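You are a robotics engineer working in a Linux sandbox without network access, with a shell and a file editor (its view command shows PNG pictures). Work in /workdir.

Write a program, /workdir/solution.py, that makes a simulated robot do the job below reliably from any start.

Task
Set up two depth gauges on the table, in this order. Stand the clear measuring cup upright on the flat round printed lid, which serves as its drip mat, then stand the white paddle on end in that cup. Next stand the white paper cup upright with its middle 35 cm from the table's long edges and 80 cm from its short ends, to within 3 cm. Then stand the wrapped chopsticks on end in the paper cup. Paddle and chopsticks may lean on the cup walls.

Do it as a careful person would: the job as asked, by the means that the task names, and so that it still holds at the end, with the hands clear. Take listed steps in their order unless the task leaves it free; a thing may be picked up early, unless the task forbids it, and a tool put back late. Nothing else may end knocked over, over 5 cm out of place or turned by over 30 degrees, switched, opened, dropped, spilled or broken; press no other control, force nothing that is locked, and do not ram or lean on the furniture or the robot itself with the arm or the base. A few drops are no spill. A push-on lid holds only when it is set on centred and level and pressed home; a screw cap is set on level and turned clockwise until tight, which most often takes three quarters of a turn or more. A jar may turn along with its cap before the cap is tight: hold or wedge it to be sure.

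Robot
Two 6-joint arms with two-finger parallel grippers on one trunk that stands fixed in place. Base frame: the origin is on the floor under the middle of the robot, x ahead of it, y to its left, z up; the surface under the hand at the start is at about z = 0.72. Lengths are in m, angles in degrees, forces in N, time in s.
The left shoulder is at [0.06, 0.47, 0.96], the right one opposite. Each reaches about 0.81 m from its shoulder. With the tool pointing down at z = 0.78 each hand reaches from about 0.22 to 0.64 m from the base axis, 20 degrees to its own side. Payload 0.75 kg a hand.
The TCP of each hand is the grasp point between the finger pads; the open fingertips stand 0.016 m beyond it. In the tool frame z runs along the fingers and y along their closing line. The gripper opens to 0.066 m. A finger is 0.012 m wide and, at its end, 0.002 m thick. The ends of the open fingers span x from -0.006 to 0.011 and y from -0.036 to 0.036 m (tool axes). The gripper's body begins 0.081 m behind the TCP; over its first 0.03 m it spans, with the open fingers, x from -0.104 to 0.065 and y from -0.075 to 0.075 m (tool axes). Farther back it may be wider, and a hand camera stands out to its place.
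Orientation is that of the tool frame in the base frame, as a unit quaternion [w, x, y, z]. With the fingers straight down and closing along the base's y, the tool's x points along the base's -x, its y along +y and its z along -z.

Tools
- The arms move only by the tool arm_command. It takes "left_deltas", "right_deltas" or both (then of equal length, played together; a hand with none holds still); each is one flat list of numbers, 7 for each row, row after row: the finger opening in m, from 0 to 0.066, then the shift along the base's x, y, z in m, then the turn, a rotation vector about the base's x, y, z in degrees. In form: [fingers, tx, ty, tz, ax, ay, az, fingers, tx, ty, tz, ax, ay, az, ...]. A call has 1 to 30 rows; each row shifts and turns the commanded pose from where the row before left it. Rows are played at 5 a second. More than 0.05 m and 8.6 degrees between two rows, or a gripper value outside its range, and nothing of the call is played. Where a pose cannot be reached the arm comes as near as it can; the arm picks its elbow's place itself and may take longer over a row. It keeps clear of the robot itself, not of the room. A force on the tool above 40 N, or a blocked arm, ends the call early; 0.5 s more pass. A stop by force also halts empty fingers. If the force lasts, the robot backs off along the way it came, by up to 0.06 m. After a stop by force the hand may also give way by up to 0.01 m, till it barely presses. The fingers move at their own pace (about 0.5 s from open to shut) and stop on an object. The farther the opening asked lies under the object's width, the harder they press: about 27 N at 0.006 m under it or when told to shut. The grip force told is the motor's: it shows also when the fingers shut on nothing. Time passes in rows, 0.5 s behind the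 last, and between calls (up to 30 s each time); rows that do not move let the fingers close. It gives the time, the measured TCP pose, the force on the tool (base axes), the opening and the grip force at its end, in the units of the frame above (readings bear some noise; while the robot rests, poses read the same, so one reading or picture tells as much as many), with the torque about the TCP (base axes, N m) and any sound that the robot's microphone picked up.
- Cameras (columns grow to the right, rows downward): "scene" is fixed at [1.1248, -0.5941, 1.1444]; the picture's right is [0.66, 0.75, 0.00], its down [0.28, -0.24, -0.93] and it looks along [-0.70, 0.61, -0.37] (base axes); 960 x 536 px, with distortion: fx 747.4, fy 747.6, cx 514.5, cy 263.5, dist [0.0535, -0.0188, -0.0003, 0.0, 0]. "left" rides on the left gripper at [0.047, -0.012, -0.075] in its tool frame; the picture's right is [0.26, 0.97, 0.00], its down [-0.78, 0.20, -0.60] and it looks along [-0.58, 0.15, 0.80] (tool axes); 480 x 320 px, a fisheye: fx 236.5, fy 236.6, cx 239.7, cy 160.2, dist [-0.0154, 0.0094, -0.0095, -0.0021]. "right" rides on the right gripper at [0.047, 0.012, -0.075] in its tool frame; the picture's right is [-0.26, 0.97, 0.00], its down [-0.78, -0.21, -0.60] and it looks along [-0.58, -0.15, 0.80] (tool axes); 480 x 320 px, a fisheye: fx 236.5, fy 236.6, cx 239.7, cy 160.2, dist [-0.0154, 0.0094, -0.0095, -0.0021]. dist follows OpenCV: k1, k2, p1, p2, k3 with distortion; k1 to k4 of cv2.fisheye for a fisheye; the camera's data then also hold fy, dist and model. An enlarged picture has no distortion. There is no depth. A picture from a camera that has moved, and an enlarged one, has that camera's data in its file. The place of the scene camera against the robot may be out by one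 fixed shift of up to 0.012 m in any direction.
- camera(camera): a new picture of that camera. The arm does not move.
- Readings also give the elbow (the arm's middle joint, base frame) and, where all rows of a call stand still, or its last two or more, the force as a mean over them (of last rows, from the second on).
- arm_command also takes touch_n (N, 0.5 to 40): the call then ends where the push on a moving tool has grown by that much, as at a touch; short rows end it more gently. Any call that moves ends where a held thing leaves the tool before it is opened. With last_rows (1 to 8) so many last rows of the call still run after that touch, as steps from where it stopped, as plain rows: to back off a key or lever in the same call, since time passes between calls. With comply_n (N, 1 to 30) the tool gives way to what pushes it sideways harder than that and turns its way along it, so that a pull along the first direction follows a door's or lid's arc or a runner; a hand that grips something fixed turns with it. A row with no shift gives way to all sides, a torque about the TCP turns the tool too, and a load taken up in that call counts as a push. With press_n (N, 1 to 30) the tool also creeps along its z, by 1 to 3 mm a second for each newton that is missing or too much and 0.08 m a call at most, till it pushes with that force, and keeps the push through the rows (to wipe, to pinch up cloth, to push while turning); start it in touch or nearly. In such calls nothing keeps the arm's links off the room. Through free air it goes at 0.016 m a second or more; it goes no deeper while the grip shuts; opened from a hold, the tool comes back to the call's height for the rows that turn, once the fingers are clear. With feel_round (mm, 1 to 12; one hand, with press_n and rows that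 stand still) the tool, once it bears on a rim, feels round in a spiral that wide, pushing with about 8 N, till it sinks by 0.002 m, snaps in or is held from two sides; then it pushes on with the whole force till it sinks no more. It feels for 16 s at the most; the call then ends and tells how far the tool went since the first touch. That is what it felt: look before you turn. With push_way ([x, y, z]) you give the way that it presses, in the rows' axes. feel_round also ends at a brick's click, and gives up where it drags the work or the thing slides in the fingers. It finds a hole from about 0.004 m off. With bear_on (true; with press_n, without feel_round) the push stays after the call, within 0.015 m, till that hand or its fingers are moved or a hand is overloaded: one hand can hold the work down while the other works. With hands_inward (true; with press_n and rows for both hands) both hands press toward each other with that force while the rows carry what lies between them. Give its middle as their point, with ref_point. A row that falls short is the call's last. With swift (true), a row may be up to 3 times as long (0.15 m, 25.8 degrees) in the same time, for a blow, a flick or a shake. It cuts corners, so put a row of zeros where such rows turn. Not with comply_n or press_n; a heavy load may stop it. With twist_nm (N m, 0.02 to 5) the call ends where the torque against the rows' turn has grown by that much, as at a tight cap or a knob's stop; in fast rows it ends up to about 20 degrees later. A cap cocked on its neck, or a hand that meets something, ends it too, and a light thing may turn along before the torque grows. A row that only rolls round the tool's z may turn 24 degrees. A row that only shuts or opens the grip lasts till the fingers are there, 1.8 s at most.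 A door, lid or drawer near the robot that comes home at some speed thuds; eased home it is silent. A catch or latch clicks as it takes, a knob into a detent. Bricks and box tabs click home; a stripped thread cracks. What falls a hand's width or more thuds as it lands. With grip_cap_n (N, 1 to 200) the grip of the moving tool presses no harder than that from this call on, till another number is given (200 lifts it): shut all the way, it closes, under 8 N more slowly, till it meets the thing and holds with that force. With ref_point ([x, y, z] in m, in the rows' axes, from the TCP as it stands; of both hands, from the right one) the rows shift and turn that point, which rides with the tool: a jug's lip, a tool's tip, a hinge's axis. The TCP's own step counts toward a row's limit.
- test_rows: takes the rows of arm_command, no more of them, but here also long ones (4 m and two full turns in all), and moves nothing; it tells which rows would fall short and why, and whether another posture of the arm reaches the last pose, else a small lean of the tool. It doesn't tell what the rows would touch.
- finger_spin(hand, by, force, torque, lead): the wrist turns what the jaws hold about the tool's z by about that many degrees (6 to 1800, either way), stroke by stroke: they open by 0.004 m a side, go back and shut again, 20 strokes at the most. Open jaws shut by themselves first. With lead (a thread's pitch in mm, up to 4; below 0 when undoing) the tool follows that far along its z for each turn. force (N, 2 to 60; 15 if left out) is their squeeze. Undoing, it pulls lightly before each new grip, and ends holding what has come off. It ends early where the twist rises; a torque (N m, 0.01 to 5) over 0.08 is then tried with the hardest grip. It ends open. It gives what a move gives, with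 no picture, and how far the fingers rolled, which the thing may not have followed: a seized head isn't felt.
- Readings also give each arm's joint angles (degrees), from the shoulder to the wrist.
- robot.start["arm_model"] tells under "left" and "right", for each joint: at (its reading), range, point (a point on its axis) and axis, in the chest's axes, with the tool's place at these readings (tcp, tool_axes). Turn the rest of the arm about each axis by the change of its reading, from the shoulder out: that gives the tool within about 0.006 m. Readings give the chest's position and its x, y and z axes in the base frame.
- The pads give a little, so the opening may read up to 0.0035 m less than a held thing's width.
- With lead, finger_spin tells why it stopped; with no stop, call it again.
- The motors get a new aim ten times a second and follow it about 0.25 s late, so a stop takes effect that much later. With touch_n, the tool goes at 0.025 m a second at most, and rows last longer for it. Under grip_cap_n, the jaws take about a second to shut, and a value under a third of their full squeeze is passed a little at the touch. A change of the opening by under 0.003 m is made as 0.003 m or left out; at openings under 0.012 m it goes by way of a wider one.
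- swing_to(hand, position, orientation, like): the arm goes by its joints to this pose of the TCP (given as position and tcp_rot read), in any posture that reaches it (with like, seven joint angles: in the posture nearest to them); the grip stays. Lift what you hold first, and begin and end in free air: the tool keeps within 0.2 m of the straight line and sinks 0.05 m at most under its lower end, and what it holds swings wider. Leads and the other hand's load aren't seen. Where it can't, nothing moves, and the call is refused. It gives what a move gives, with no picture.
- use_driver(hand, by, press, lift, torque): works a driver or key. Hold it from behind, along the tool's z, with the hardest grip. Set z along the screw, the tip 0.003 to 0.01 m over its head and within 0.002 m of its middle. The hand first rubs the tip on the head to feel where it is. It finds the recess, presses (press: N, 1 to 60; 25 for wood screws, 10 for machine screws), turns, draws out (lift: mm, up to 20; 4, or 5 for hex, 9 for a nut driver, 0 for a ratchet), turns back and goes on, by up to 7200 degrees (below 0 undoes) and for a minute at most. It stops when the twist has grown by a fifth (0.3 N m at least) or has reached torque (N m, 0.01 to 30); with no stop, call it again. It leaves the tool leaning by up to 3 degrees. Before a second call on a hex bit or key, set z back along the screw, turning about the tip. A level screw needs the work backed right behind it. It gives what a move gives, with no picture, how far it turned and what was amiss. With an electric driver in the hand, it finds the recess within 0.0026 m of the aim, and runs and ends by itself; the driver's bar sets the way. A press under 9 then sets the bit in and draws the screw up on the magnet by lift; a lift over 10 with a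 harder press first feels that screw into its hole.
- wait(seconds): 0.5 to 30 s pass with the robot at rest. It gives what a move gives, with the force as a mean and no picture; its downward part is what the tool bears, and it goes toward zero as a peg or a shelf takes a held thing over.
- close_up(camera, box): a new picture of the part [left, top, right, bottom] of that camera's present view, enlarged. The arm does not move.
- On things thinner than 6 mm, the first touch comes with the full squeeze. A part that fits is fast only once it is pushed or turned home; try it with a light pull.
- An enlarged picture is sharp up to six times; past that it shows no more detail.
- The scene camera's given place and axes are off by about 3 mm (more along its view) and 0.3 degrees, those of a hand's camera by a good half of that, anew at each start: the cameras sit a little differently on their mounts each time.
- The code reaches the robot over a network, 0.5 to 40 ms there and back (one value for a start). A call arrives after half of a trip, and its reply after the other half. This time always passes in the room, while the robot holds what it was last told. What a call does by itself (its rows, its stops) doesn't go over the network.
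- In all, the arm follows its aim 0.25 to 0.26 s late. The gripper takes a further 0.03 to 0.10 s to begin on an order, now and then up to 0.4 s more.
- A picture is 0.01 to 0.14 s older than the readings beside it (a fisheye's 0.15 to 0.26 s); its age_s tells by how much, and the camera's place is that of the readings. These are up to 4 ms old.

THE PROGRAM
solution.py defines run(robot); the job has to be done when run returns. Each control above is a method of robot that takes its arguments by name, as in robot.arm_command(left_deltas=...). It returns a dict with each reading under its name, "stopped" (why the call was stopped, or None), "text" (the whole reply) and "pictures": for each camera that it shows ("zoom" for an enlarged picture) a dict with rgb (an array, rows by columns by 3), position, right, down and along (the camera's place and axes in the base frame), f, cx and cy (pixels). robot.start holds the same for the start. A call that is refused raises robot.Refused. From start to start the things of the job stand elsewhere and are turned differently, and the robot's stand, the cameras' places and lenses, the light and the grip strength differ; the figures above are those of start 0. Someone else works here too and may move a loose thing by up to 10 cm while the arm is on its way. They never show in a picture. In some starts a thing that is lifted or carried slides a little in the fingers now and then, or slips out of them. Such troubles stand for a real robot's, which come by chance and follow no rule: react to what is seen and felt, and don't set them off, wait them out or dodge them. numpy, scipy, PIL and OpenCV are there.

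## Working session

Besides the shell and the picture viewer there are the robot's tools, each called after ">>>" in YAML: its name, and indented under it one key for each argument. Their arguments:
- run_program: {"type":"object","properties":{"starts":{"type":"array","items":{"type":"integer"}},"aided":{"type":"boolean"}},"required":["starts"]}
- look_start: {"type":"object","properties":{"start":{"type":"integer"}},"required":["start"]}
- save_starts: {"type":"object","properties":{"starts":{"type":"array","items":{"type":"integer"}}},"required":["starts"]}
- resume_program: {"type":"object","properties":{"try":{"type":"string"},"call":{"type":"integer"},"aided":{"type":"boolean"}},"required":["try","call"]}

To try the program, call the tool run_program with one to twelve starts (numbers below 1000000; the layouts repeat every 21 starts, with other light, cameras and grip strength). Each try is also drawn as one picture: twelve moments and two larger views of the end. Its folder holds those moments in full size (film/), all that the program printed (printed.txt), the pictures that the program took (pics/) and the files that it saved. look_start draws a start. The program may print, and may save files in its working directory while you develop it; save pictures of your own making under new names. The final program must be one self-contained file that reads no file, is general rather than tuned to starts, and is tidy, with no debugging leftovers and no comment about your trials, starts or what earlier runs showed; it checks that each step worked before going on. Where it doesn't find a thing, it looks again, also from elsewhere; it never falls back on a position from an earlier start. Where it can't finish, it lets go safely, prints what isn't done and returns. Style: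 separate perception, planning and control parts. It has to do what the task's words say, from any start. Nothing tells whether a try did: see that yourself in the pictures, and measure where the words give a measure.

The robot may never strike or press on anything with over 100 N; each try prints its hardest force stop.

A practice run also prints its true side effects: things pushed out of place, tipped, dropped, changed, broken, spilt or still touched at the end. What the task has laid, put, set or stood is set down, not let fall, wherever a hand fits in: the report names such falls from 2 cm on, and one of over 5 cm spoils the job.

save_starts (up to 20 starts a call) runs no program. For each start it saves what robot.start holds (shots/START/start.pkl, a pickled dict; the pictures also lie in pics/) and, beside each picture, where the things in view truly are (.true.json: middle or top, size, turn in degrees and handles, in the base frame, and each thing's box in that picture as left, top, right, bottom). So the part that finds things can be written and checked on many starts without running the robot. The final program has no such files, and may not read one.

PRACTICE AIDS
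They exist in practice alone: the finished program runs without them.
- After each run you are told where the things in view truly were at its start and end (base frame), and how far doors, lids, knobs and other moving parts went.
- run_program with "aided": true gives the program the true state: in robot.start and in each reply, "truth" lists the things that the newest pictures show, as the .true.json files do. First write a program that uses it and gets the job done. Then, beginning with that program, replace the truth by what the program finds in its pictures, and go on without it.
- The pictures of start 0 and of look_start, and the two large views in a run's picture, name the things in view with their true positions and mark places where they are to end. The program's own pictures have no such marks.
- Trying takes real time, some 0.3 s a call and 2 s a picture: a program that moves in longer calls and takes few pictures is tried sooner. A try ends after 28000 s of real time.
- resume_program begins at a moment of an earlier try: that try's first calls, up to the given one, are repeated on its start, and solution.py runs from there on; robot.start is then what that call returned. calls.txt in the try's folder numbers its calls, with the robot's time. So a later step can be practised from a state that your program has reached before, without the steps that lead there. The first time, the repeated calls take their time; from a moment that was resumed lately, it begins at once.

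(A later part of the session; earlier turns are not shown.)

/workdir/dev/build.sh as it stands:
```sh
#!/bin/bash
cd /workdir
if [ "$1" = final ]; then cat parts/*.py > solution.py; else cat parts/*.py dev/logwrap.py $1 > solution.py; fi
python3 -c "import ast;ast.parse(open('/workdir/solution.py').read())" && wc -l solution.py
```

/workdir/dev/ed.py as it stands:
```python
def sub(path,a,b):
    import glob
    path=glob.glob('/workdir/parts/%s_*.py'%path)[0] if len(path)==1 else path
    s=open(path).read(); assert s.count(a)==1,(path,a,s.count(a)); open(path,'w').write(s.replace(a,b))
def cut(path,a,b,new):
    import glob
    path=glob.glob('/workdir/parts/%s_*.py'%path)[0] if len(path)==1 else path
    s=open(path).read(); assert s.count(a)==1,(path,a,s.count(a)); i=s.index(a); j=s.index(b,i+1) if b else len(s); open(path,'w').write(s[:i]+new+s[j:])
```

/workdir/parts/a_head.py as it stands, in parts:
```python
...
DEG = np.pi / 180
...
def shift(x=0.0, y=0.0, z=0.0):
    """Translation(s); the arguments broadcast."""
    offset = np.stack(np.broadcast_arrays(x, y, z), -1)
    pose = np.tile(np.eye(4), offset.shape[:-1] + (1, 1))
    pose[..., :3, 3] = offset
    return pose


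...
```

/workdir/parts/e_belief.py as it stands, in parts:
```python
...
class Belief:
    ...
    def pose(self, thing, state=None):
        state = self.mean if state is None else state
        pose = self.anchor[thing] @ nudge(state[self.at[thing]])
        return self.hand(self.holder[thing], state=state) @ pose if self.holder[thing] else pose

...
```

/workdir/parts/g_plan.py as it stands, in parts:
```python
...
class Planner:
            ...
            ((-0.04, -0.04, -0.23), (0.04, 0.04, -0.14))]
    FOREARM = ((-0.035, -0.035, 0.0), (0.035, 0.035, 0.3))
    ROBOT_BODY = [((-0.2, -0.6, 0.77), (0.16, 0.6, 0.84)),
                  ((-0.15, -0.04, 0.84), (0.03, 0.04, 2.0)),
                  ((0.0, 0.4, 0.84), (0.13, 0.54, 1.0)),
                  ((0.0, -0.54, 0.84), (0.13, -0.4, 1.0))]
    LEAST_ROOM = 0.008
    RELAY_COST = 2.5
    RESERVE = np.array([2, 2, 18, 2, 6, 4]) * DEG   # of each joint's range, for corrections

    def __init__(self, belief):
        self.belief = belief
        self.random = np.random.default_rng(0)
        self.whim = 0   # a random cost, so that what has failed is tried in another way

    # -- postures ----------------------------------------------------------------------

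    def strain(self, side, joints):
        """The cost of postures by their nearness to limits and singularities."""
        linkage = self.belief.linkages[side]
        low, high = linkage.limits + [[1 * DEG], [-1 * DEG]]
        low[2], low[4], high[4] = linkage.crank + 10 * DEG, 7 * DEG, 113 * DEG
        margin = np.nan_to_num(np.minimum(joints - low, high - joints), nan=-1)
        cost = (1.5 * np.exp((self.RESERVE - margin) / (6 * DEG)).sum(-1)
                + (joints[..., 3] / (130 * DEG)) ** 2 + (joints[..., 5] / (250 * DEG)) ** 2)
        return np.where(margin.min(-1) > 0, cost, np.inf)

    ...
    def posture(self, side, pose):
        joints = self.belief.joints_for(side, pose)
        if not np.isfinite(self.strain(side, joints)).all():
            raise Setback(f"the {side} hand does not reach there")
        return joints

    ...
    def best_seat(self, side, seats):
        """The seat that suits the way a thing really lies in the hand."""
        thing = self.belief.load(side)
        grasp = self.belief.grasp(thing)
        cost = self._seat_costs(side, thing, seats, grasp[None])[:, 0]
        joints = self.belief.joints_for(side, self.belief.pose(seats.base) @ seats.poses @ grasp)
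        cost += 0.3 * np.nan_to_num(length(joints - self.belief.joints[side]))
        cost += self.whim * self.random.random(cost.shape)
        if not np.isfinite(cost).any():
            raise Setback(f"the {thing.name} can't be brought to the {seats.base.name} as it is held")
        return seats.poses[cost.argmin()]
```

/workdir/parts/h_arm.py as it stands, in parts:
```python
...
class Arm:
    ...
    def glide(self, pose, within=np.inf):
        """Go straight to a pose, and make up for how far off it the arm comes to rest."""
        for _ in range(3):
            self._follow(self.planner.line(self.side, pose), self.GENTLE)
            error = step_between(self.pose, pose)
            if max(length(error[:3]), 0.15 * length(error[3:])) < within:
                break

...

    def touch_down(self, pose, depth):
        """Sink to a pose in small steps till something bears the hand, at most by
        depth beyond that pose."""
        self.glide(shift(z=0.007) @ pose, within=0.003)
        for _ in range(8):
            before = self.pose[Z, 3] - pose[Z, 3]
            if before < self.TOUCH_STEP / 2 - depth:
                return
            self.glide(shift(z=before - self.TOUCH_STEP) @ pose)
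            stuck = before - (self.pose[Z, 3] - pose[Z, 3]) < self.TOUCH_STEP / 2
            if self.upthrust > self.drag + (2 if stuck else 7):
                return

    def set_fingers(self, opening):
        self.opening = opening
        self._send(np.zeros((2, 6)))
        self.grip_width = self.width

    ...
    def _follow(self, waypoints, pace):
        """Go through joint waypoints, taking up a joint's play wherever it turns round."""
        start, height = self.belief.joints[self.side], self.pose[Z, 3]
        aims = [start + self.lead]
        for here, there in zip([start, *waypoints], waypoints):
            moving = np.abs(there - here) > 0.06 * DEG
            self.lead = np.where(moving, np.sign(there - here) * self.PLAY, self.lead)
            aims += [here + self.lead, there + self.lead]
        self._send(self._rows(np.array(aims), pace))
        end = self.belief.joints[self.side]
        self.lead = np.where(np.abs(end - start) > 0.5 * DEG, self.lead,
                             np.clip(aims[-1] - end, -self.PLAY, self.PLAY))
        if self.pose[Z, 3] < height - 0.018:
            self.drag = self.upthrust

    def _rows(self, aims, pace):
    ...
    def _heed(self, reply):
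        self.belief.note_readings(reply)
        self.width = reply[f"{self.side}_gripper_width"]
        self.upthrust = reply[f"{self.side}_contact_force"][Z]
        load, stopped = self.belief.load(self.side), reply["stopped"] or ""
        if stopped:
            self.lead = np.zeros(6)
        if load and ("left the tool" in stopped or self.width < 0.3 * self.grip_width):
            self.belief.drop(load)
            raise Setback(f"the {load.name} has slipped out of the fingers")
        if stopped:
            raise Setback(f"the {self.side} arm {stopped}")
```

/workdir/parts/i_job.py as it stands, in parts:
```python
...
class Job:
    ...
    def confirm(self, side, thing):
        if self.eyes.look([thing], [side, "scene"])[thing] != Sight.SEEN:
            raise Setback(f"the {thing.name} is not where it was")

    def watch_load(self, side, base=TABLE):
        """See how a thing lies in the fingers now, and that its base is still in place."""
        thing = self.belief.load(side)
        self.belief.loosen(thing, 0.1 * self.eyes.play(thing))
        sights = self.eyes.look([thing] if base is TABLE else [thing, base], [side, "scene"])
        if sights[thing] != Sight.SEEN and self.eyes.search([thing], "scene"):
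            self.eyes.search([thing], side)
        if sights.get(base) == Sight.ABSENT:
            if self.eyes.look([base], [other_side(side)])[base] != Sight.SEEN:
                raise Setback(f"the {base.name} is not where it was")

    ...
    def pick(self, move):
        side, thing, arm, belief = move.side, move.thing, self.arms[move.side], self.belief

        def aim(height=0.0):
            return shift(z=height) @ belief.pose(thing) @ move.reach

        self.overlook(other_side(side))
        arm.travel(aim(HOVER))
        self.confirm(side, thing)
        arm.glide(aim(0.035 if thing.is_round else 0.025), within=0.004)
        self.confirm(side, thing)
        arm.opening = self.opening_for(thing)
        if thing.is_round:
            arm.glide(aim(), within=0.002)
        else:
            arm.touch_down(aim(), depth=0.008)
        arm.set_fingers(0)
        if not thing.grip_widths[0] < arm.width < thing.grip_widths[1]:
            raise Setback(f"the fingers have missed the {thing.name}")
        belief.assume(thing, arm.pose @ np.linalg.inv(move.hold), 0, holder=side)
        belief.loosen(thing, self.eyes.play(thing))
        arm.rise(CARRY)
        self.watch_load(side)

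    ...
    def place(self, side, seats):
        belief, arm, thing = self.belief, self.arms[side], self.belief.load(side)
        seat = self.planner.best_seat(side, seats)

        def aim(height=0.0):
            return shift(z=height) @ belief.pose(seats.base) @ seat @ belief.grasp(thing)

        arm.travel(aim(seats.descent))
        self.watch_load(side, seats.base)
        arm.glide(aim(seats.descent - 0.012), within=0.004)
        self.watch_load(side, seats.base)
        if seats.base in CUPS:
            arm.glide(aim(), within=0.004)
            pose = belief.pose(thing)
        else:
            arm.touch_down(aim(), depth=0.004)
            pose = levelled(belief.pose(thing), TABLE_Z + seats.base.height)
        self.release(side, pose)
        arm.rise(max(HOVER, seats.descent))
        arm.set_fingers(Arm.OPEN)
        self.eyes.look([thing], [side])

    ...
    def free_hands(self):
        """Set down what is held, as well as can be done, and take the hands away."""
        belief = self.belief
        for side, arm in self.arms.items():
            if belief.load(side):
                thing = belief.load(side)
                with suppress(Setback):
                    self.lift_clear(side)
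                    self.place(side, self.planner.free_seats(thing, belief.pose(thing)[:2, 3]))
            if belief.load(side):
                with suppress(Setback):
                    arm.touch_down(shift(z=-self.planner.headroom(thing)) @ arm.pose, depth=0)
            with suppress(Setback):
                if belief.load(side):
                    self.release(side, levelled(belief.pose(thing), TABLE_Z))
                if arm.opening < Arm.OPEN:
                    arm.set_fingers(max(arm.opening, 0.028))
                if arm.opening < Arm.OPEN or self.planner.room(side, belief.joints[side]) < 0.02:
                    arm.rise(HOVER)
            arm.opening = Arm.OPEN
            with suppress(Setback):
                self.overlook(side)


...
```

>>> run_program:
  starts: [101,102,103]
  aided: true

```text
start 101: the program ran to its end; ended at 277 s after 172 calls; force stops 0; side effects: none; picture: runs/009_start101/film.png
truly, at the start (base frame, m): measuring cup middle [0.521, -0.313, 0.765], turned 84.0 degrees; moulded cup lid middle [0.671, -0.176, 0.722], turned 143.0 degrees; mixing paddle middle [0.55, 0.126, 0.724], turned -103.0 degrees; beaker top [0.521, -0.313, 0.724], turned 84.0 degrees; paper cup middle [0.382, -0.306, 0.773], turned -161.0 degrees; first drawing table top [0.5, -0.05, 0.72], turned 180.0 degrees; wrapped chopsticks middle [0.377, 0.225, 0.722], turned 45.0 degrees; line cup top [0.382, -0.306, 0.724], turned -161.0 degrees; soup spoon middle [0.605, -0.585, 0.726], turned 180.0 degrees
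truly, at the end (base frame, m): measuring cup middle [0.668, -0.186, 0.77], turned 25.0 degrees; moulded cup lid middle [0.672, -0.175, 0.722], turned 143.0 degrees; mixing paddle middle [0.658, -0.221, 0.824], turned 76.0 degrees; beaker top [0.668, -0.186, 0.729], turned 25.0 degrees; paper cup middle [0.504, -0.058, 0.773], turned -67.0 degrees; first drawing table top [0.5, -0.05, 0.72], turned 180.0 degrees; wrapped chopsticks middle [0.501, -0.027, 0.813], turned -88.0 degrees; line cup top [0.504, -0.058, 0.724], turned -67.0 degrees; soup spoon middle [0.605, -0.585, 0.726], turned 180.0 degrees

start 102: the program ran to its end; ended at 308 s after 196 calls; force stops 0; side effects: none; picture: runs/009_start102/film.png
truly, at the start (base frame, m): measuring cup middle [0.683, -0.497, 0.765], turned -125.0 degrees; moulded cup lid middle [0.683, -0.296, 0.722], turned 36.0 degrees; mixing paddle middle [0.677, 0.211, 0.724], turned 93.0 degrees; beaker top [0.683, -0.497, 0.724], turned -125.0 degrees; paper cup middle [0.333, -0.372, 0.773], turned -117.0 degrees; first drawing table top [0.5, 0.0, 0.72], turned 180.0 degrees; wrapped chopsticks middle [0.425, 0.118, 0.722], turned 163.0 degrees; line cup top [0.333, -0.372, 0.724], turned -117.0 degrees; soup spoon middle [0.605, -0.685, 0.726], turned 180.0 degrees
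truly, at the end (base frame, m): measuring cup middle [0.682, -0.295, 0.77], turned -100.0 degrees; moulded cup lid middle [0.684, -0.296, 0.722], turned 36.0 degrees; mixing paddle middle [0.656, -0.268, 0.824], turned -46.0 degrees; beaker top [0.682, -0.295, 0.729], turned -100.0 degrees; paper cup middle [0.502, 0.003, 0.773], turned -174.0 degrees; first drawing table top [0.5, 0.0, 0.72], turned 180.0 degrees; wrapped chopsticks middle [0.511, -0.026, 0.813], turned -75.0 degrees; line cup top [0.502, 0.003, 0.724], turned -174.0 degrees; soup spoon middle [0.605, -0.685, 0.726], turned 180.0 degrees
88 Setback: the left hand does not reach there.

start 103: the program ran to its end; ended at 342 s after 226 calls; force stops 0; side effects: none; picture: runs/009_start103/film.png
truly, at the start (base frame, m): measuring cup middle [0.763, -0.395, 0.765], turned -108.0 degrees; moulded cup lid middle [0.496, -0.409, 0.722], turned 80.0 degrees; mixing paddle middle [0.566, 0.132, 0.724], turned 150.0 degrees; beaker top [0.763, -0.395, 0.724], turned -108.0 degrees; paper cup middle [0.334, -0.356, 0.773], turned 127.0 degrees; first drawing table top [0.5, 0.0, 0.72], turned -180.0 degrees; wrapped chopsticks middle [0.274, 0.15, 0.722], turned -52.0 degrees; line cup top [0.334, -0.356, 0.724], turned 127.0 degrees
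truly, at the end (base frame, m): measuring cup middle [0.498, -0.409, 0.77], turned -26.0 degrees; moulded cup lid middle [0.496, -0.409, 0.722], turned 80.0 degrees; mixing paddle middle [0.513, -0.442, 0.825], turned 115.0 degrees; beaker top [0.498, -0.409, 0.729], turned -26.0 degrees; paper cup middle [0.499, 0.006, 0.773], turned -115.0 degrees; first drawing table top [0.5, 0.0, 0.72], turned -180.0 degrees; wrapped chopsticks middle [0.527, -0.006, 0.813], turned 156.0 degrees; line cup top [0.499, 0.006, 0.724], turned -115.0 degrees; soup spoon middle [0.605, -0.69, 0.726], turned 180.0 degrees
227 Setback: the chopsticks is not where it was.
```

```bash
cd /workdir; grep -v " fit" runs/009_start101/trace.txt | cut -c1-150 | sed -E 's/ w 0\.[0-9]+//' | sed -n 7,200p
```

```text
  24.1 #11  move r to [0.330 -0.550 1.030] q [-17 -16 113 -2 81 -13] off [-0.9 -1.0 -0.3] 0.7deg F [9 -1 -1] drag 7
  24.1 #12 LOCATE
  24.1 #18 SEARCH scene ['paper cup', 'measuring cup', 'lid', 'paddle', 'chopsticks'] missing [] 7.3s
  24.1 #18 PLAN right measuring cup -> lid  hold [0.010 0.036 0.082] z [0.05 0.50 -0.86] skew [0 0 0] 0.1s
  24.1 #18 PICK
  36.2 #19  move r to [0.560 -0.334 0.863] q [4 35 84 34 59 -85] off [-3.5 -1.2 -10.0] 1.5deg F [-2 -0 4] drag 4
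  39.4 #22  move r to [0.558 -0.323 0.838] q [6 36 85 35 55 -84] off [0.9 0.6 0.4] 0.4deg F [4 -0 5] drag 4
  42.9 #25  move r to [0.558 -0.323 0.803] q [6 40 87 37 51 -89] off [-1.3 0.5 0.5] 0.5deg F [4 -1 5] drag 5
  44.3 #26  fingers r 0 -> 0.0036 33.3
  46.4 #27  move r to [0.556 -0.321 0.833] q [6 37 86 34 54 -85] off [0.4 -1.0 -2.2] 0.5deg F [-1 -0 -9] drag 5
  46.4 #29 PLACE
  51.8 #30  move r to [0.677 -0.221 0.840] q [24 54 51 -5 46 7] off [-0.7 -0.1 -6.1] 2.0deg F [-23 -9 1] drag 5
  55.2 #34  move r to [0.681 -0.214 0.828] q [25 56 48 -7 45 12] off [1.8 -0.4 0.4] 0.9deg F [-18 -9 2] drag 5
  58.7 #38  move r to [0.681 -0.213 0.817] q [24 57 49 -6 43 8] off [-1.5 -0.3 -0.4] 0.3deg F [-4 -1 3] drag 5
  60.0 #39  move r to [0.681 -0.214 0.813] q [24 57 49 -6 43 8] off [0.8 0.0 1.4] 0.3deg F [-20 -8 4] drag 5
  61.4 #40  move r to [0.681 -0.214 0.812] q [24 57 49 -6 43 8] off [-0.0 -1.0 -1.6] 0.2deg F [7 4 4] drag 5
  62.7 #41  move r to [0.681 -0.214 0.807] q [24 57 49 -6 42 8] off [0.5 -0.6 2.6] 0.3deg F [3 0 5] drag 5
  64.1 #42  move r to [0.681 -0.214 0.807] q [24 58 49 -6 42 8] off [0.5 0.2 2.7] 0.3deg F [-19 -10 6] drag 5
  65.4 #43  move r to [0.681 -0.214 0.806] q [24 58 49 -6 42 8] off [1.1 0.4 2.8] 0.6deg F [-11 -6 6] drag 5
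  66.8 #44  move r to [0.681 -0.214 0.806] q [24 58 49 -6 42 8] off [1.5 1.0 3.1] 0.5deg F [-7 -3 7] drag 5
  68.1 #45  move r to [0.681 -0.214 0.806] q [24 58 49 -6 42 8] off [1.8 -0.3 2.0] 0.4deg F [16 6 10] drag 5
  69.5 #46  fingers r 0.028 -> 0.0276 0.0
  72.2 #47  move r to [0.678 -0.216 0.857] q [24 55 45 -5 50 7] off [2.0 2.0 -7.0] 0.7deg F [2 0 -7] drag 5
  73.6 #48  fingers r 0.066 -> 0.0655 0.1
  73.6 #49 LOCATE
  73.6 #50 DO_STEP
  73.6 #50 LOCATE
  73.6 #51 PLAN left paddle -> table (relay) hold [-0.044 0.000 0.017] z [-0.06 -0.25 -0.97] skew [0 0 0] 0.2s
  73.6 #51 PICK
  82.2 #52  move r to [0.330 -0.549 1.031] q [-16 -18 109 -1 83 -12] off [3.3 2.8 24.6] 2.2deg F [10 -2 3] drag 5
  87.3 #53  move l to [0.559 0.169 0.797] q [-26 57 53 -17 68 84] off [-5.0 3.1 -15.1] 1.6deg F [-24 12 4] drag 4
  90.8 #56  move l to [0.559 0.169 0.762] q [-26 58 54 -17 64 85] off [-0.4 -1.0 2.2] 0.6deg F [5 -2 5] drag 4
  94.4 #59  move l to [0.559 0.168 0.744] q [-26 60 54 -18 61 86] off [0.4 0.1 0.2] 0.7deg F [-14 6 5] drag 5
  95.7 #60  move l to [0.559 0.168 0.742] q [-26 61 53 -17 63 86] off [-2.1 1.6 -1.0] 0.6deg F [-26 13 5] drag 5
  97.1 #61  move l to [0.559 0.168 0.738] q [-26 61 53 -17 62 86] off [0.9 0.5 -0.0] 0.3deg F [-24 12 7] drag 5
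  98.4 #62  move l to [0.559 0.168 0.735] q [-26 61 53 -17 62 86] off [2.2 -0.0 3.0] 0.4deg F [15 -5 8] drag 5
  99.8 #63  fingers l 0 -> 0.0168 33.1
 101.9 #64  move l to [0.560 0.168 0.767] q [-26 59 53 -17 64 85] off [-1.2 1.5 -9.3] 0.6deg F [26 -12 -9] drag 5
 103.5 #65  move l to [0.560 0.168 0.767] q [-26 59 52 -17 66 85] off [-1.2 -0.3 -2.6] 0.8deg F [-5 2 -9] drag 5
 103.5 #67 PLACE
 110.1 #68  move l to [0.375 -0.003 0.768] q [-61 53 61 15 62 -66] off [2.3 3.8 6.2] 4.6deg F [-10 19 4] drag 5
 113.9 #71  move l to [0.370 -0.003 0.756] q [-63 53 68 21 52 -73] off [2.1 -2.4 -1.0] 0.2deg F [12 -24 -8] drag -8
 117.3 #74  move l to [0.371 -0.003 0.746] q [-63 53 69 22 50 -74] off [-0.4 -0.5 4.4] 0.6deg F [5 -7 4] drag -8
 118.7 #75  move l to [0.371 -0.003 0.746] q [-63 53 69 21 50 -74] off [-1.3 1.2 -1.2] 0.3deg F [-11 20 4] drag -8
 120.0 #76  move l to [0.371 -0.003 0.742] q [-63 54 68 21 50 -74] off [1.1 -0.8 0.1] 0.2deg F [-10 19 5] drag -8
 121.3 #77  fingers l 0.044 -> 0.0438 0.0
 123.9 #78  move l to [0.374 -0.005 0.802] q [-63 48 67 19 57 -71] off [-2.3 2.2 -6.1] 1.2deg F [-2 4 -9] drag -8
 125.2 #79  fingers l 0.066 -> 0.0658 0.0
 125.2 #80 LOCATE
 125.2 #81 PLAN right paddle -> measuring cup  hold [-0.085 0.000 0.017] z [0.34 0.01 -0.94] skew [0 0 0] 0.0s
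 125.2 #81 PICK
 132.6 #82  move l to [0.330 0.550 1.029] q [18 -15 108 -4 86 19] off [5.1 -9.1 20.0] 3.0deg F [15 3 4] drag -8
 138.6 #83  move r to [0.335 -0.005 0.797] q [67 44 79 -25 50 84] off [0.2 -7.6 -12.1] 1.7deg F [-5 -14 5] drag 5
 141.7 #86  move r to [0.335 -0.004 0.762] q [67 47 77 -25 48 85] off [-0.7 -0.1 0.9] 0.2deg F [-5 -13 4] drag 4
 144.7 #89  move r to [0.335 -0.004 0.744] q [67 50 76 -26 45 87] off [0.4 2.3 1.7] 0.5deg F [-2 -4 5] drag 4
 146.0 #90  move r to [0.335 -0.004 0.742] q [67 50 77 -26 45 86] off [-1.8 -0.9 -1.8] 0.6deg F [-1 -2 4] drag 4
 147.4 #91  move r to [0.335 -0.004 0.738] q [67 50 76 -26 45 87] off [1.1 0.3 0.2] 0.3deg F [-8 -14 6] drag 4
 148.7 #92  move r to [0.335 -0.004 0.735] q [67 51 76 -27 45 87] off [1.5 1.4 3.2] 0.4deg F [-7 -18 10] drag 4
 150.1 #93  fingers r 0 -> 0.0169 32.7
 152.0 #94  move r to [0.337 -0.002 0.768] q [67 48 76 -25 48 85] off [-1.2 -2.1 -5.9] 0.7deg F [8 17 -10] drag 4
 152.0 #96 PLACE
 161.3 #98  move r to [0.659 -0.226 1.025] q [7 46 62 94 66 77] off [3.2 9.6 -1.0] 3.5deg F [4 2 4] drag 4
 164.7 #101  move r to [0.649 -0.255 1.033] q [3 42 64 85 69 80] off [1.9 0.4 -3.8] 0.9deg F [24 3 -4] drag 4
 169.5 #104  move r to [0.650 -0.253 0.908] q [3 55 70 100 74 57] off [-4.2 -2.7 5.3] 0.9deg F [-19 0 6] drag 6
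 170.8 #105  move r to [0.649 -0.253 0.908] q [3 57 68 99 74 58] off [-0.3 -0.9 -1.7] 0.1deg F [-19 -1 7] drag 6
 172.2 #106  fingers r 0.044 -> 0.0438 0.1
 175.7 #107  move r to [0.649 -0.254 1.022] q [3 46 66 96 72 72] off [3.8 0.9 -2.8] 0.3deg F [-0 -1 -8] drag 6
 177.9 #108  fingers r 0.066 -> 0.0658 0.0
 177.9 #109 LOCATE
 177.9 #110 DO_STEP
 177.9 #110 LOCATE
 177.9 #111 PLAN right paper cup -> table  hold [-0.042 -0.011 0.097] z [0.05 -0.10 -0.99] skew [0 0 -0] 0.1s
 177.9 #111 PICK
 186.1 #112  move r to [0.365 -0.264 0.879] q [39 10 110 -8 62 17] off [-2.6 -1.6 18.2] 4.0deg F [11 8 -2] drag -2
 189.5 #115  move r to [0.366 -0.265 0.853] q [39 14 115 -9 51 23] off [-1.6 -0.3 -1.5] 0.7deg F [3 2 6] drag 6
 192.6 #118  move r to [0.365 -0.264 0.818] q [39 18 117 -10 45 24] off [-0.1 -0.8 1.4] 0.3deg F [2 1 6] drag 6
 193.9 #119  fingers r 0 -> 0.0025 32.8
 195.8 #120  move r to [0.365 -0.265 0.849] q [39 14 115 -9 50 22] off [-0.7 1.4 -0.6] 0.8deg F [-2 -1 -9] drag 6
 195.8 #122 PLACE
 201.3 #123  move r to [0.458 -0.064 0.849] q [47 46 60 -3 67 -53] off [0.6 -1.5 -7.4] 1.9deg F [-2 -3 4] drag 6
 204.7 #126  move r to [0.457 -0.062 0.838] q [48 46 61 -5 65 -52] off [0.5 -0.5 -3.6] 0.3deg F [15 16 -3] drag 6
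 208.1 #129  move r to [0.458 -0.063 0.826] q [48 46 63 -6 63 -52] off [-2.3 -1.3 -1.4] 0.2deg F [6 8 2] drag 6
 209.4 #130  move r to [0.458 -0.063 0.826] q [48 46 62 -5 64 -52] off [0.9 -0.1 4.1] 0.1deg F [-16 -17 -0] drag 6
 210.8 #131  move r to [0.458 -0.063 0.826] q [48 47 62 -5 63 -52] off [-0.2 1.3 0.7] 0.5deg F [4 4 5] drag 6
 212.1 #132  move r to [0.458 -0.063 0.824] q [48 47 62 -5 64 -52] off [-0.8 0.0 -0.5] 0.7deg F [-15 -17 1] drag 6
 213.5 #133  move r to [0.458 -0.063 0.820] q [48 47 62 -6 62 -51] off [0.7 0.7 -0.8] 0.5deg F [10 12 9] drag 6
 214.8 #134  move r to [0.458 -0.063 0.816] q [48 47 62 -5 62 -52] off [1.0 0.5 2.9] 0.4deg F [12 14 9] drag 6
 216.2 #135  fingers r 0.028 -> 0.0279 0.2
 218.9 #136  move r to [0.456 -0.063 0.877] q [48 44 57 -5 71 -53] off [1.8 1.1 -4.7] 0.6deg F [-1 -0 -9] drag 6
 220.3 #137  fingers r 0.066 -> 0.0658 0.0
 220.3 #138 LOCATE
 220.3 #139 DO_STEP
 220.3 #139 LOCATE
 220.3 #140 PLAN left chopsticks -> paper cup  hold [-0.080 0.000 0.017] z [0.24 0.24 -0.94] skew [0 0 0] 0.0s
 220.3 #140 PICK
 227.7 #141  move r to [0.330 -0.548 1.030] q [-15 -17 111 -3 83 -10] off [0.1 2.5 15.6] 1.7deg F [10 -2 2] drag 6
 232.6 #142  move l to [0.319 0.171 0.796] q [-59 29 107 24 52 -119] off [-2.1 4.9 -6.0] 1.8deg F [3 -4 5] drag 5
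 235.6 #145  move l to [0.319 0.170 0.761] q [-59 33 107 25 46 -121] off [-1.2 0.5 0.2] 0.3deg F [-6 9 5] drag 5
 238.3 #148  move l to [0.319 0.171 0.743] q [-59 36 107 26 45 -122] off [-0.1 1.8 -0.7] 0.5deg F [-8 11 7] drag 7
 239.6 #149  move l to [0.319 0.171 0.739] q [-59 36 107 27 44 -123] off [1.0 0.1 0.1] 0.5deg F [-6 11 7] drag 7
 241.0 #150  move l to [0.319 0.171 0.736] q [-59 36 107 27 44 -123] off [-0.5 -1.4 1.8] 0.4deg F [-8 15 10] drag 7
 242.5 #151  fingers l 0 -> 0.0108 33.0
 244.5 #152  move l to [0.319 0.168 0.768] q [-59 33 107 25 47 -120] off [-0.9 -0.3 -2.8] 0.3deg F [8 -12 -10] drag 7
 244.5 #154 PLACE
 251.6 #155  move l to [0.499 0.029 1.018] q [-29 41 81 -113 64 -53] off [4.6 -4.5 -8.7] 2.7deg F [-18 9 3] drag 7
 255.0 #158  move l to [0.504 0.021 1.006] q [-30 42 79 -112 65 -52] off [-2.1 0.2 -0.4] 0.4deg F [-18 10 4] drag 7
 260.1 #161  move l to [0.503 0.021 0.887] q [-30 56 78 -118 70 -39] off [-1.9 1.3 2.6] 0.7deg F [-14 8 8] drag 8
 261.4 #162  fingers l 0.044 -> 0.0438 0.1
 265.2 #163  move l to [0.500 0.022 1.021] q [-30 41 78 -112 64 -54] off [4.0 -3.0 -6.8] 0.9deg F [-2 2 -8] drag 8
 266.5 #164  fingers l 0.066 -> 0.0658 0.0
 266.5 #166 LOCATE
 266.5 #167 FREE_HANDS
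 274.3 #168  move l to [0.330 0.551 1.029] q [17 -13 105 0 90 21] off [-0.6 1.7 25.4] 3.6deg F [13 4 5] drag 8
 274.3 #168 DO_STEP
 274.3 #168 LOCATE
 274.3 #169 DO_STEP
 274.3 #169 LOCATE
 274.3 #170 DO_STEP
 274.3 #170 LOCATE
 274.3 #171 DO_STEP
 274.3 #171 LOCATE
 274.3 #172 FREE_HANDS
 274.3 #172 END table at [0.496 -0.048 0.720] err [-3.6 1.8 0.0] tilt 0.0/None
 274.3 #172 END paper cup at [0.504 -0.052 0.772] err [-0.5 5.6 -0.7] tilt 0.0/0
 274.3 #172 END measuring cup at [0.667 -0.180 0.770] err [-1.1 5.7 0.3] tilt 0.0/0
 274.3 #172 END lid at [0.671 -0.171 0.723] err [-1.3 3.8 0.6] tilt 0.0/0
 274.3 #172 END paddle at [0.658 -0.228 0.815] yaw 71 elev -65.3 err [-0.4 -7.3 -9.3] tilt 114.3/123
 274.3 #172 END chopsticks at [0.501 -0.012 0.809] yaw -86 elev -56.7 err [-0.1 14.7 -4.5] tilt 123.2/124
 274.3 #172 left offset [-0.1 0.0 0.5 0.9 1.2 -2.4] base [3.5 0.0 -0.6] mount [-1.4 1.9 0.3 -0.1 0.0 -0.0]
 274.3 #172 right offset [0.1 -0.3 -0.1 1.1 2.8 -4.3] base [12.4 -0.8 -1.9] mount [-1.5 1.9 -1.0 -0.0 0.0 -0.0]
 274.3 #172 scene [1.0 5.5 11.9 -0.0 -0.1 -0.2] cpu 67
```

View /workdir/runs/009_start101/film.png

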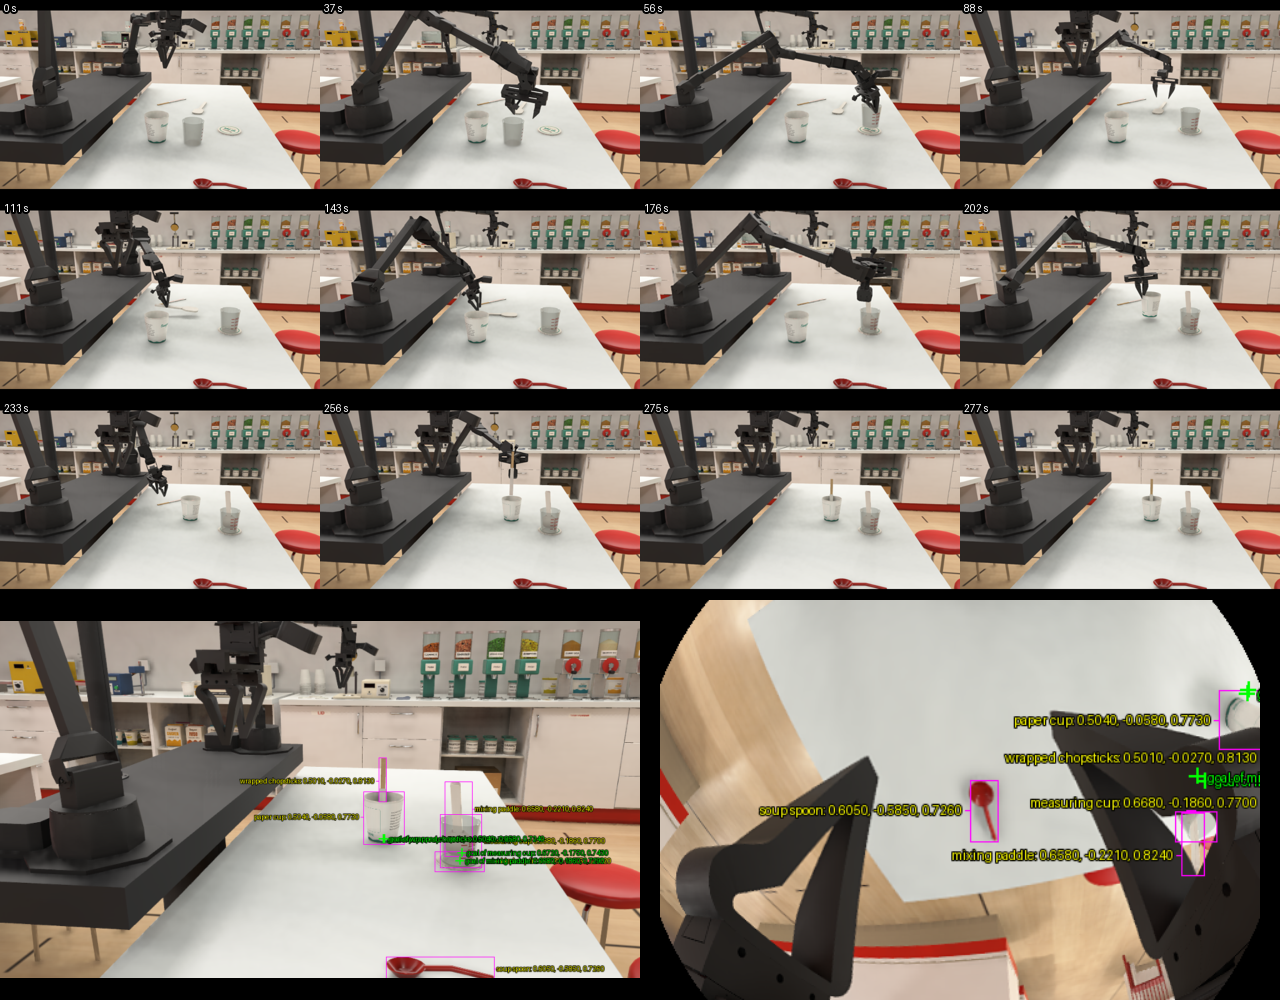

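```bash
cd /workdir; cat > dev/tr.sh <<'EOF'
#!/bin/bash
# tr.sh run t0 t1 [pattern]
awk -v a=$2 -v b=$3 '$1>=a && $1<=b' /workdir/runs/*$1/trace.txt | grep -E "${4:-.}" | sed -E 's/seen //; s/sup //; s/ drag -?[0-9]+//; s/ +/ /g; s/OK at \[[^]]*\]/OK/' | cut -c1-150
EOF
chmod +x dev/tr.sh; dev/tr.sh 009_start101 51 74 "fit.*(measur|lid)"; echo; dev/tr.sh 009_start102 70 125 "PLAN|move|PRINT|fing"; echo;  dev/tr.sh 009_start103 215 262 "PLAN|move|PRINT|fing|chop|SEARCH"
```

```text
 51.8 #31 fit30 rw measur 0.66 0.85 sur 0 tint 1.00 [1 -0 1 -0 0 0] OK err [1.0 2.1 -1.2] tilt 1.5/2
 51.8 #31 fit31 rw lid 0.06 0.63 sur 1 tint 0.00 [-7 3 0 0 0 0]
 51.8 #32 fit32 rz lid 0.45 0.88 sur 2 tint 0.12 [-10 5 0 0 -0 -0] OK err [-2.5 -4.8 0.3] tilt 0.0/0
 51.8 #33 fit33 sw measur 0.87 0.82 sur 1 tint 1.00 [-0 -2 2 -1 -0 1] OK err [-1.5 -0.9 -0.1] tilt 1.7/2
 51.8 #33 fit34 sw lid 0.76 0.97 sur 0 tint 0.42 [-4 1 0 0 -0 0] OK err [-2.5 -3.1 1.0] tilt 0.0/0
 55.2 #35 fit36 rw measur 0.70 0.81 sur 1 tint 1.00 [-6 1 -0 0 2 0] OK err [1.5 0.6 -1.3] tilt 2.7/1
 55.2 #35 fit37 rw lid 0.09 0.47 sur 0 tint 0.08 [-3 3 0 0 -0 0]
 55.2 #36 fit38 rz lid 0.51 0.83 sur 1 tint 0.46 [-1 1 -1 0 -0 -0] OK err [-2.4 -2.8 0.8] tilt 0.0/0
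 55.2 #37 fit39 sw measur 0.89 0.71 sur 1 tint 1.00 [4 -3 1 -1 -2 -1] LOOSE OK err [-2.0 0.2 -0.1] tilt 0.3/1
 55.2 #37 fit40 sw lid 0.76 0.97 sur 0 tint 0.42 [-1 -1 -0 -0 -0 -0] OK err [-2.4 -2.3 0.8] tilt 0.0/0
 73.6 #49 fit42 rw lid 0.05 0.57 sur 4 tint 0.04 [-8 12 0 0 0 0]
 73.6 #49 fit43 rw measur 0.53 0.86 sur 2 tint 0.88 [10 1 1 -0 -0 0] OK err [-2.9 -0.6 1.1] tilt 0.0/0
 73.6 #50 fit45 sw measur 1.00 0.90 sur 0 tint 0.88 [-2 2 -1 -0 -0 -0] OK err [-1.6 -0.7 1.0] tilt 0.0/0
 73.6 #50 fit46 sw lid 0.56 0.92 sur 0 tint 0.38 [-3 1 -0 -0 -0 -0] OK err [-2.0 -1.1 0.9] tilt 0.0/0
 73.6 #51 fit50 sw measur 1.00 0.91 sur 0 tint 0.88 [-1 -1 -1 -0 -0 -0] OK err [-1.6 -0.2 0.9] tilt 0.0/0
 73.6 #51 fit51 sw lid 0.59 0.89 sur 0 tint 0.42 [-1 0 -0 -0 -0 -0] OK err [-1.9 -0.8 1.0] tilt 0.0/0

 71.7 #48 fingers r 0.066 -> 0.0659 0.0
 71.7 #51 PLAN left paddle -> table (relay) hold [0.018 -0.000 0.017] z [0.24 -0.44 -0.87] skew [-12 -0 -21] 0.2s
 79.5 #52 move r to [0.331 -0.549 1.030] q [-15 -14 107 1 87 -14] off [4.2 2.8 24.4] 2.6deg F [12 -3 3] w 0.0659
 84.5 #53 move l to [0.672 0.225 0.797] q [-16 62 46 -23 53 58] off [-3.3 1.7 -13.0] 1.2deg F [-27 9 5] w 0.0659
 87.8 #56 move l to [0.677 0.224 0.762] q [-17 68 38 -22 55 59] off [-0.8 0.3 -1.3] 0.2deg F [-33 9 5] w 0.0659
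 87.8 #58 PRINT Setback: the left hand does not reach there.
 90.6 #59 fingers l 0.044 -> 0.044 0.1
 93.4 #60 move l to [0.677 0.224 0.821] q [-17 63 37 -20 61 56] off [-1.9 -1.1 -8.1] 0.9deg F [6 -2 -9] w 0.0440
 98.5 #61 move l to [0.330 0.550 1.030] q [14 -16 108 6 86 15] off [5.8 -1.7 26.0] 2.2deg F [14 2 4] w 0.0659
 98.5 #62 PLAN left paddle -> table (relay) hold [0.018 -0.000 0.017] z [0.32 -0.40 -0.86] skew [-18 1 -17] 0.1s
 104.5 #63 move l to [0.675 0.223 0.797] q [-18 61 49 -19 47 60] off [-2.9 0.9 -17.5] 1.4deg F [-26 9 6] w 0.0659
 107.2 #66 move l to [0.675 0.223 0.762] q [-18 62 50 -20 44 62] off [-1.4 1.2 -0.6] 0.1deg F [-5 3 6] w 0.0659
 110.0 #69 move l to [0.675 0.223 0.744] q [-18 65 49 -20 43 62] off [-1.2 -0.7 0.1] 0.4deg F [-25 8 8] w 0.0440
 111.3 #70 move l to [0.675 0.223 0.741] q [-18 65 49 -21 41 63] off [3.2 -1.2 3.7] 1.1deg F [7 -1 2] w 0.0440
 112.6 #71 move l to [0.675 0.223 0.741] q [-18 65 49 -20 42 62] off [0.1 -0.6 0.6] 0.7deg F [0 -1 2] w 0.0437
 114.0 #72 move l to [0.675 0.223 0.739] q [-18 65 48 -20 43 62] off [-1.8 -1.1 2.4] 0.6deg F [-12 4 8] w 0.0440
 115.3 #73 move l to [0.675 0.223 0.738] q [-18 66 48 -21 43 63] off [1.5 -0.8 3.5] 0.5deg F [-11 4 12] w 0.0446
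 116.6 #74 fingers l 0 -> 0.017 33.4
 118.7 #75 move l to [0.678 0.222 0.771] q [-18 63 50 -20 45 62] off [-7.7 3.6 -17.7] 2.1deg F [25 -8 -11] w 0.0170
 120.4 #76 move l to [0.678 0.222 0.771] q [-18 63 48 -20 45 62] off [2.6 -0.3 0.7] 0.5deg F [-4 2 -8] w 0.0170

 215.3 #140 move r to [0.456 0.001 0.883] q [49 52 44 5 71 -54] off [0.6 -3.2 -13.7] 2.1deg F [1 1 -10] w 0.0279
 217.0 #141 fingers r 0.066 -> 0.066 0.1
 217.0 #142 fit148 rw chopst 0.14 0.92 sur 0 tint 0.00 [1 3 -0 -0 0 -1]
 217.0 #143 fit154 sw chopst 1.00 0.89 sur 0 tint 0.83 [0 -0 0 -0 0 -0] OK yaw -52 elev 0.0 err [-0.2 0.3 0.1] tilt 0.0/0
 217.0 #144 fit159 sw chopst 1.00 0.87 sur 0 tint 0.75 [1 -0 0 -0 0 -0] OK yaw -52 elev 0.0 err [-0.2 0.3 0.1] tilt 0.0/0
 217.0 #144 PLAN right chopsticks -> paper cup hold [0.080 -0.000 0.017] z [-0.21 0.27 -0.94] skew [-0 0 -0] 0.3s
 222.5 #145 move r to [0.323 0.087 0.797] q [59 59 46 21 67 -75] off [-2.0 -4.0 2.4] 0.9deg F [-15 -25 3] w 0.0660
 222.5 #146 fit161 rw chopst 1.00 0.93 sur 0 tint 1.00 [-2 2 0 0 -0 0] OK yaw -52 elev 0.0 err [-0.5 1.1 -0.1] tilt 0.0/0
 222.5 #147 fit162 sw chopst 1.00 0.91 sur 0 tint 0.83 [1 -0 0 -0 0 -0] OK yaw -52 elev 0.0 err [-0.5 1.0 -0.1] tilt 0.0/0
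 225.6 #148 move r to [0.323 0.087 0.762] q [59 64 42 20 65 -75] off [1.2 -0.0 3.9] 0.6deg F [-14 -24 5] w 0.0660
 227.0 #149 move r to [0.323 0.087 0.761] q [60 65 41 20 66 -74] off [-1.5 -0.6 0.9] 0.5deg F [-15 -27 4] w 0.0660
 227.0 #150 fit164 rw chopst 1.00 0.00 sur 0 tint 0.00 [-0 -0 0 -0 0 -0]
 227.0 #151 fit165 rz chopst 1.00 0.11 sur 19 tint 0.00 [5 -1 -0 0 -0 -17]
 227.0 #152 fit166 sw chopst 1.00 0.22 sur 10 tint 0.00 [2 -22 0 0 -0 1]
 227.0 #153 fit167 sz chopst 1.00 0.21 sur 11 tint 0.00 [-2 -24 -0 0 -0 -1]
 227.0 #153 PRINT Setback: the chopsticks is not where it was.
 236.6 #155 move r to [0.331 -0.551 1.031] q [-15 -14 109 -2 83 -15] off [4.3 5.5 12.0] 2.0deg F [13 -2 5] w 0.0660
 236.6 #156 fit172 sw chopst 1.00 0.23 sur 22 tint 0.00 [-13 24 0 0 -0 12]
 236.6 #157 fit173 sz chopst 1.00 0.05 sur 1 tint 0.00 [-17 -0 0 -0 0 -0]
 236.6 #158 fit176 lw chopst 0.07 0.00 sur 0 tint 0.00 [0 0 -0 0 0 0]
 236.6 #160 fit182 sw chopst 1.00 0.22 sur 22 tint 0.00 [-13 25 0 0 -0 12]
 236.6 #161 fit183 sz chopst 1.00 0.97 sur 0 tint 1.00 [2 0 1 0 0 1] OK yaw -55 elev 0.0 err [0.8 -0.3 0.7] tilt 0.0/0
 236.6 #161 SEARCH scene ['chopsticks'] missing [] 2.9s
 236.6 #161 PLAN left chopsticks -> table (relay) hold [0.010 0.000 0.016] z [0.00 -0.00 -1.00] skew [0 0 0] 0.3s
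 247.1 #162 move l to [0.315 0.187 0.796] q [-48 23 114 -0 41 9] off [-4.5 2.3 -3.5] 0.4deg F [3 -1 7] w 0.0660
 247.1 #163 fit189 lw chopst 0.71 0.96 sur 1 tint 0.58 [1 -3 -1 -0 -0 0] OK yaw -55 elev 0.0 err [0.2 -1.7 0.7] tilt 0.0/0
 247.1 #164 fit190 sw chopst 1.00 0.79 sur 0 tint 0.92 [-1 -0 0 -0 0 -1] OK yaw -55 elev 0.0 err [0.1 -1.7 0.8] tilt 0.0/0
 250.4 #165 move l to [0.315 0.186 0.761] q [-48 28 113 0 38 9] off [1.0 0.9 0.1] 0.3deg F [-7 8 5] w 0.0660
 250.4 #166 fit194 lw chopst 0.68 0.98 sur 1 tint 0.50 [-1 0 -1 -0 -0 0] OK yaw -55 elev 0.0 err [-0.1 -1.5 0.7] tilt 0.0/0
 250.4 #167 fit195 sw chopst 1.00 0.80 sur 0 tint 0.83 [-0 -0 -0 0 -0 -0] OK yaw -55 elev 0.0 err [-0.1 -1.4 0.7] tilt 0.0/0
 253.7 #168 move l to [0.314 0.186 0.743] q [-49 31 113 1 35 8] off [-0.5 0.1 -0.7] 0.5deg F [2 -1 6] w 0.0439
 255.0 #169 move l to [0.315 0.186 0.740] q [-49 31 114 -0 34 8] off [-0.8 -1.8 0.1] 0.5deg F [0 -1 6] w 0.0439
 256.4 #170 move l to [0.315 0.186 0.737] q [-48 32 113 0 34 8] off [1.1 0.0 0.2] 0.3deg F [-7 7 7] w 0.0439
 257.7 #171 move l to [0.315 0.186 0.734] q [-48 32 113 0 33 9] off [1.0 -0.8 1.3] 0.3deg F [2 -2 7] w 0.0439
 259.1 #172 move l to [0.315 0.186 0.732] q [-48 32 113 0 33 8] off [1.0 -0.8 2.9] 0.4deg F [3 -0 18] w 0.0439
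 260.4 #173 fingers l 0 -> 0.0109 24.8
```

```bash
cd /workdir/dev && cat > e3.py <<'EOF'
from ed import *
cut('h','    def touch_down(','    def set_fingers','''    def touch_down(self, pose, firmly=False):
        """Sink to a pose, and a little past it, in small steps till the hand stalls.
        Friction stalls it too, so a firm touch takes a second stall or a felt push."""
        self.glide(shift(z=0.007) @ pose, within=0.003)
        stalls = 0
        for _ in range(8):
            height = self.pose[Z, 3] - pose[Z, 3]
            if height < (-0.007 if firmly else -0.002):
                break
            self.glide(shift(z=height - self.TOUCH_STEP) @ pose)
            sunk = pose[Z, 3] + height - self.pose[Z, 3]
            stalls = stalls + 1 if sunk < self.TOUCH_STEP / 2 else 0
            push = self.upthrust - self.drag
            if push > 7 or stalls >= (2 if firmly and push < 2 else 1):
                break

''')
sub('h','self.drag = self.upthrust\n','self.drag = max(self.upthrust, 4.0)\n')
sub('i','arm.touch_down(aim(), depth=0.008)','arm.touch_down(aim(), firmly=True)')
sub('i','arm.touch_down(aim(), depth=0.004)','arm.touch_down(aim())')
sub('i','@ arm.pose, depth=0)','@ arm.pose)')
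sub('i','f"the {thing.name} is not where it was"','f"lost sight of the {thing.name}"')
sub('i','f"the {base.name} is not where it was"','f"lost sight of the {base.name}"')
sub('h','has slipped out','slipped out')
sub('g','def strain(self, side, joints):','def strain(self, side, joints, spare=2 * DEG):')
sub('g','linkage.limits + [[1 * DEG], [-1 * DEG]]','linkage.limits.copy()')
sub('g','margin.min(-1) > 0, cost','margin.min(-1) > spare, cost')
sub('g','self.strain(side, joints)).all():','self.strain(side, joints, spare=0)).all():')
sub('g','[2, 2, 18, 2, 6, 4]','[3, 3, 19, 3, 6, 5]')
sub('g','''f"the {thing.name} can't be brought to the {seats.base.name} as it is held"''','''f"this grasp can't bring the {thing.name} to the {seats.base.name}"''')
EOF
python3 e3.py; cd ..; dev/build.sh
```

```text
1553 solution.py
```

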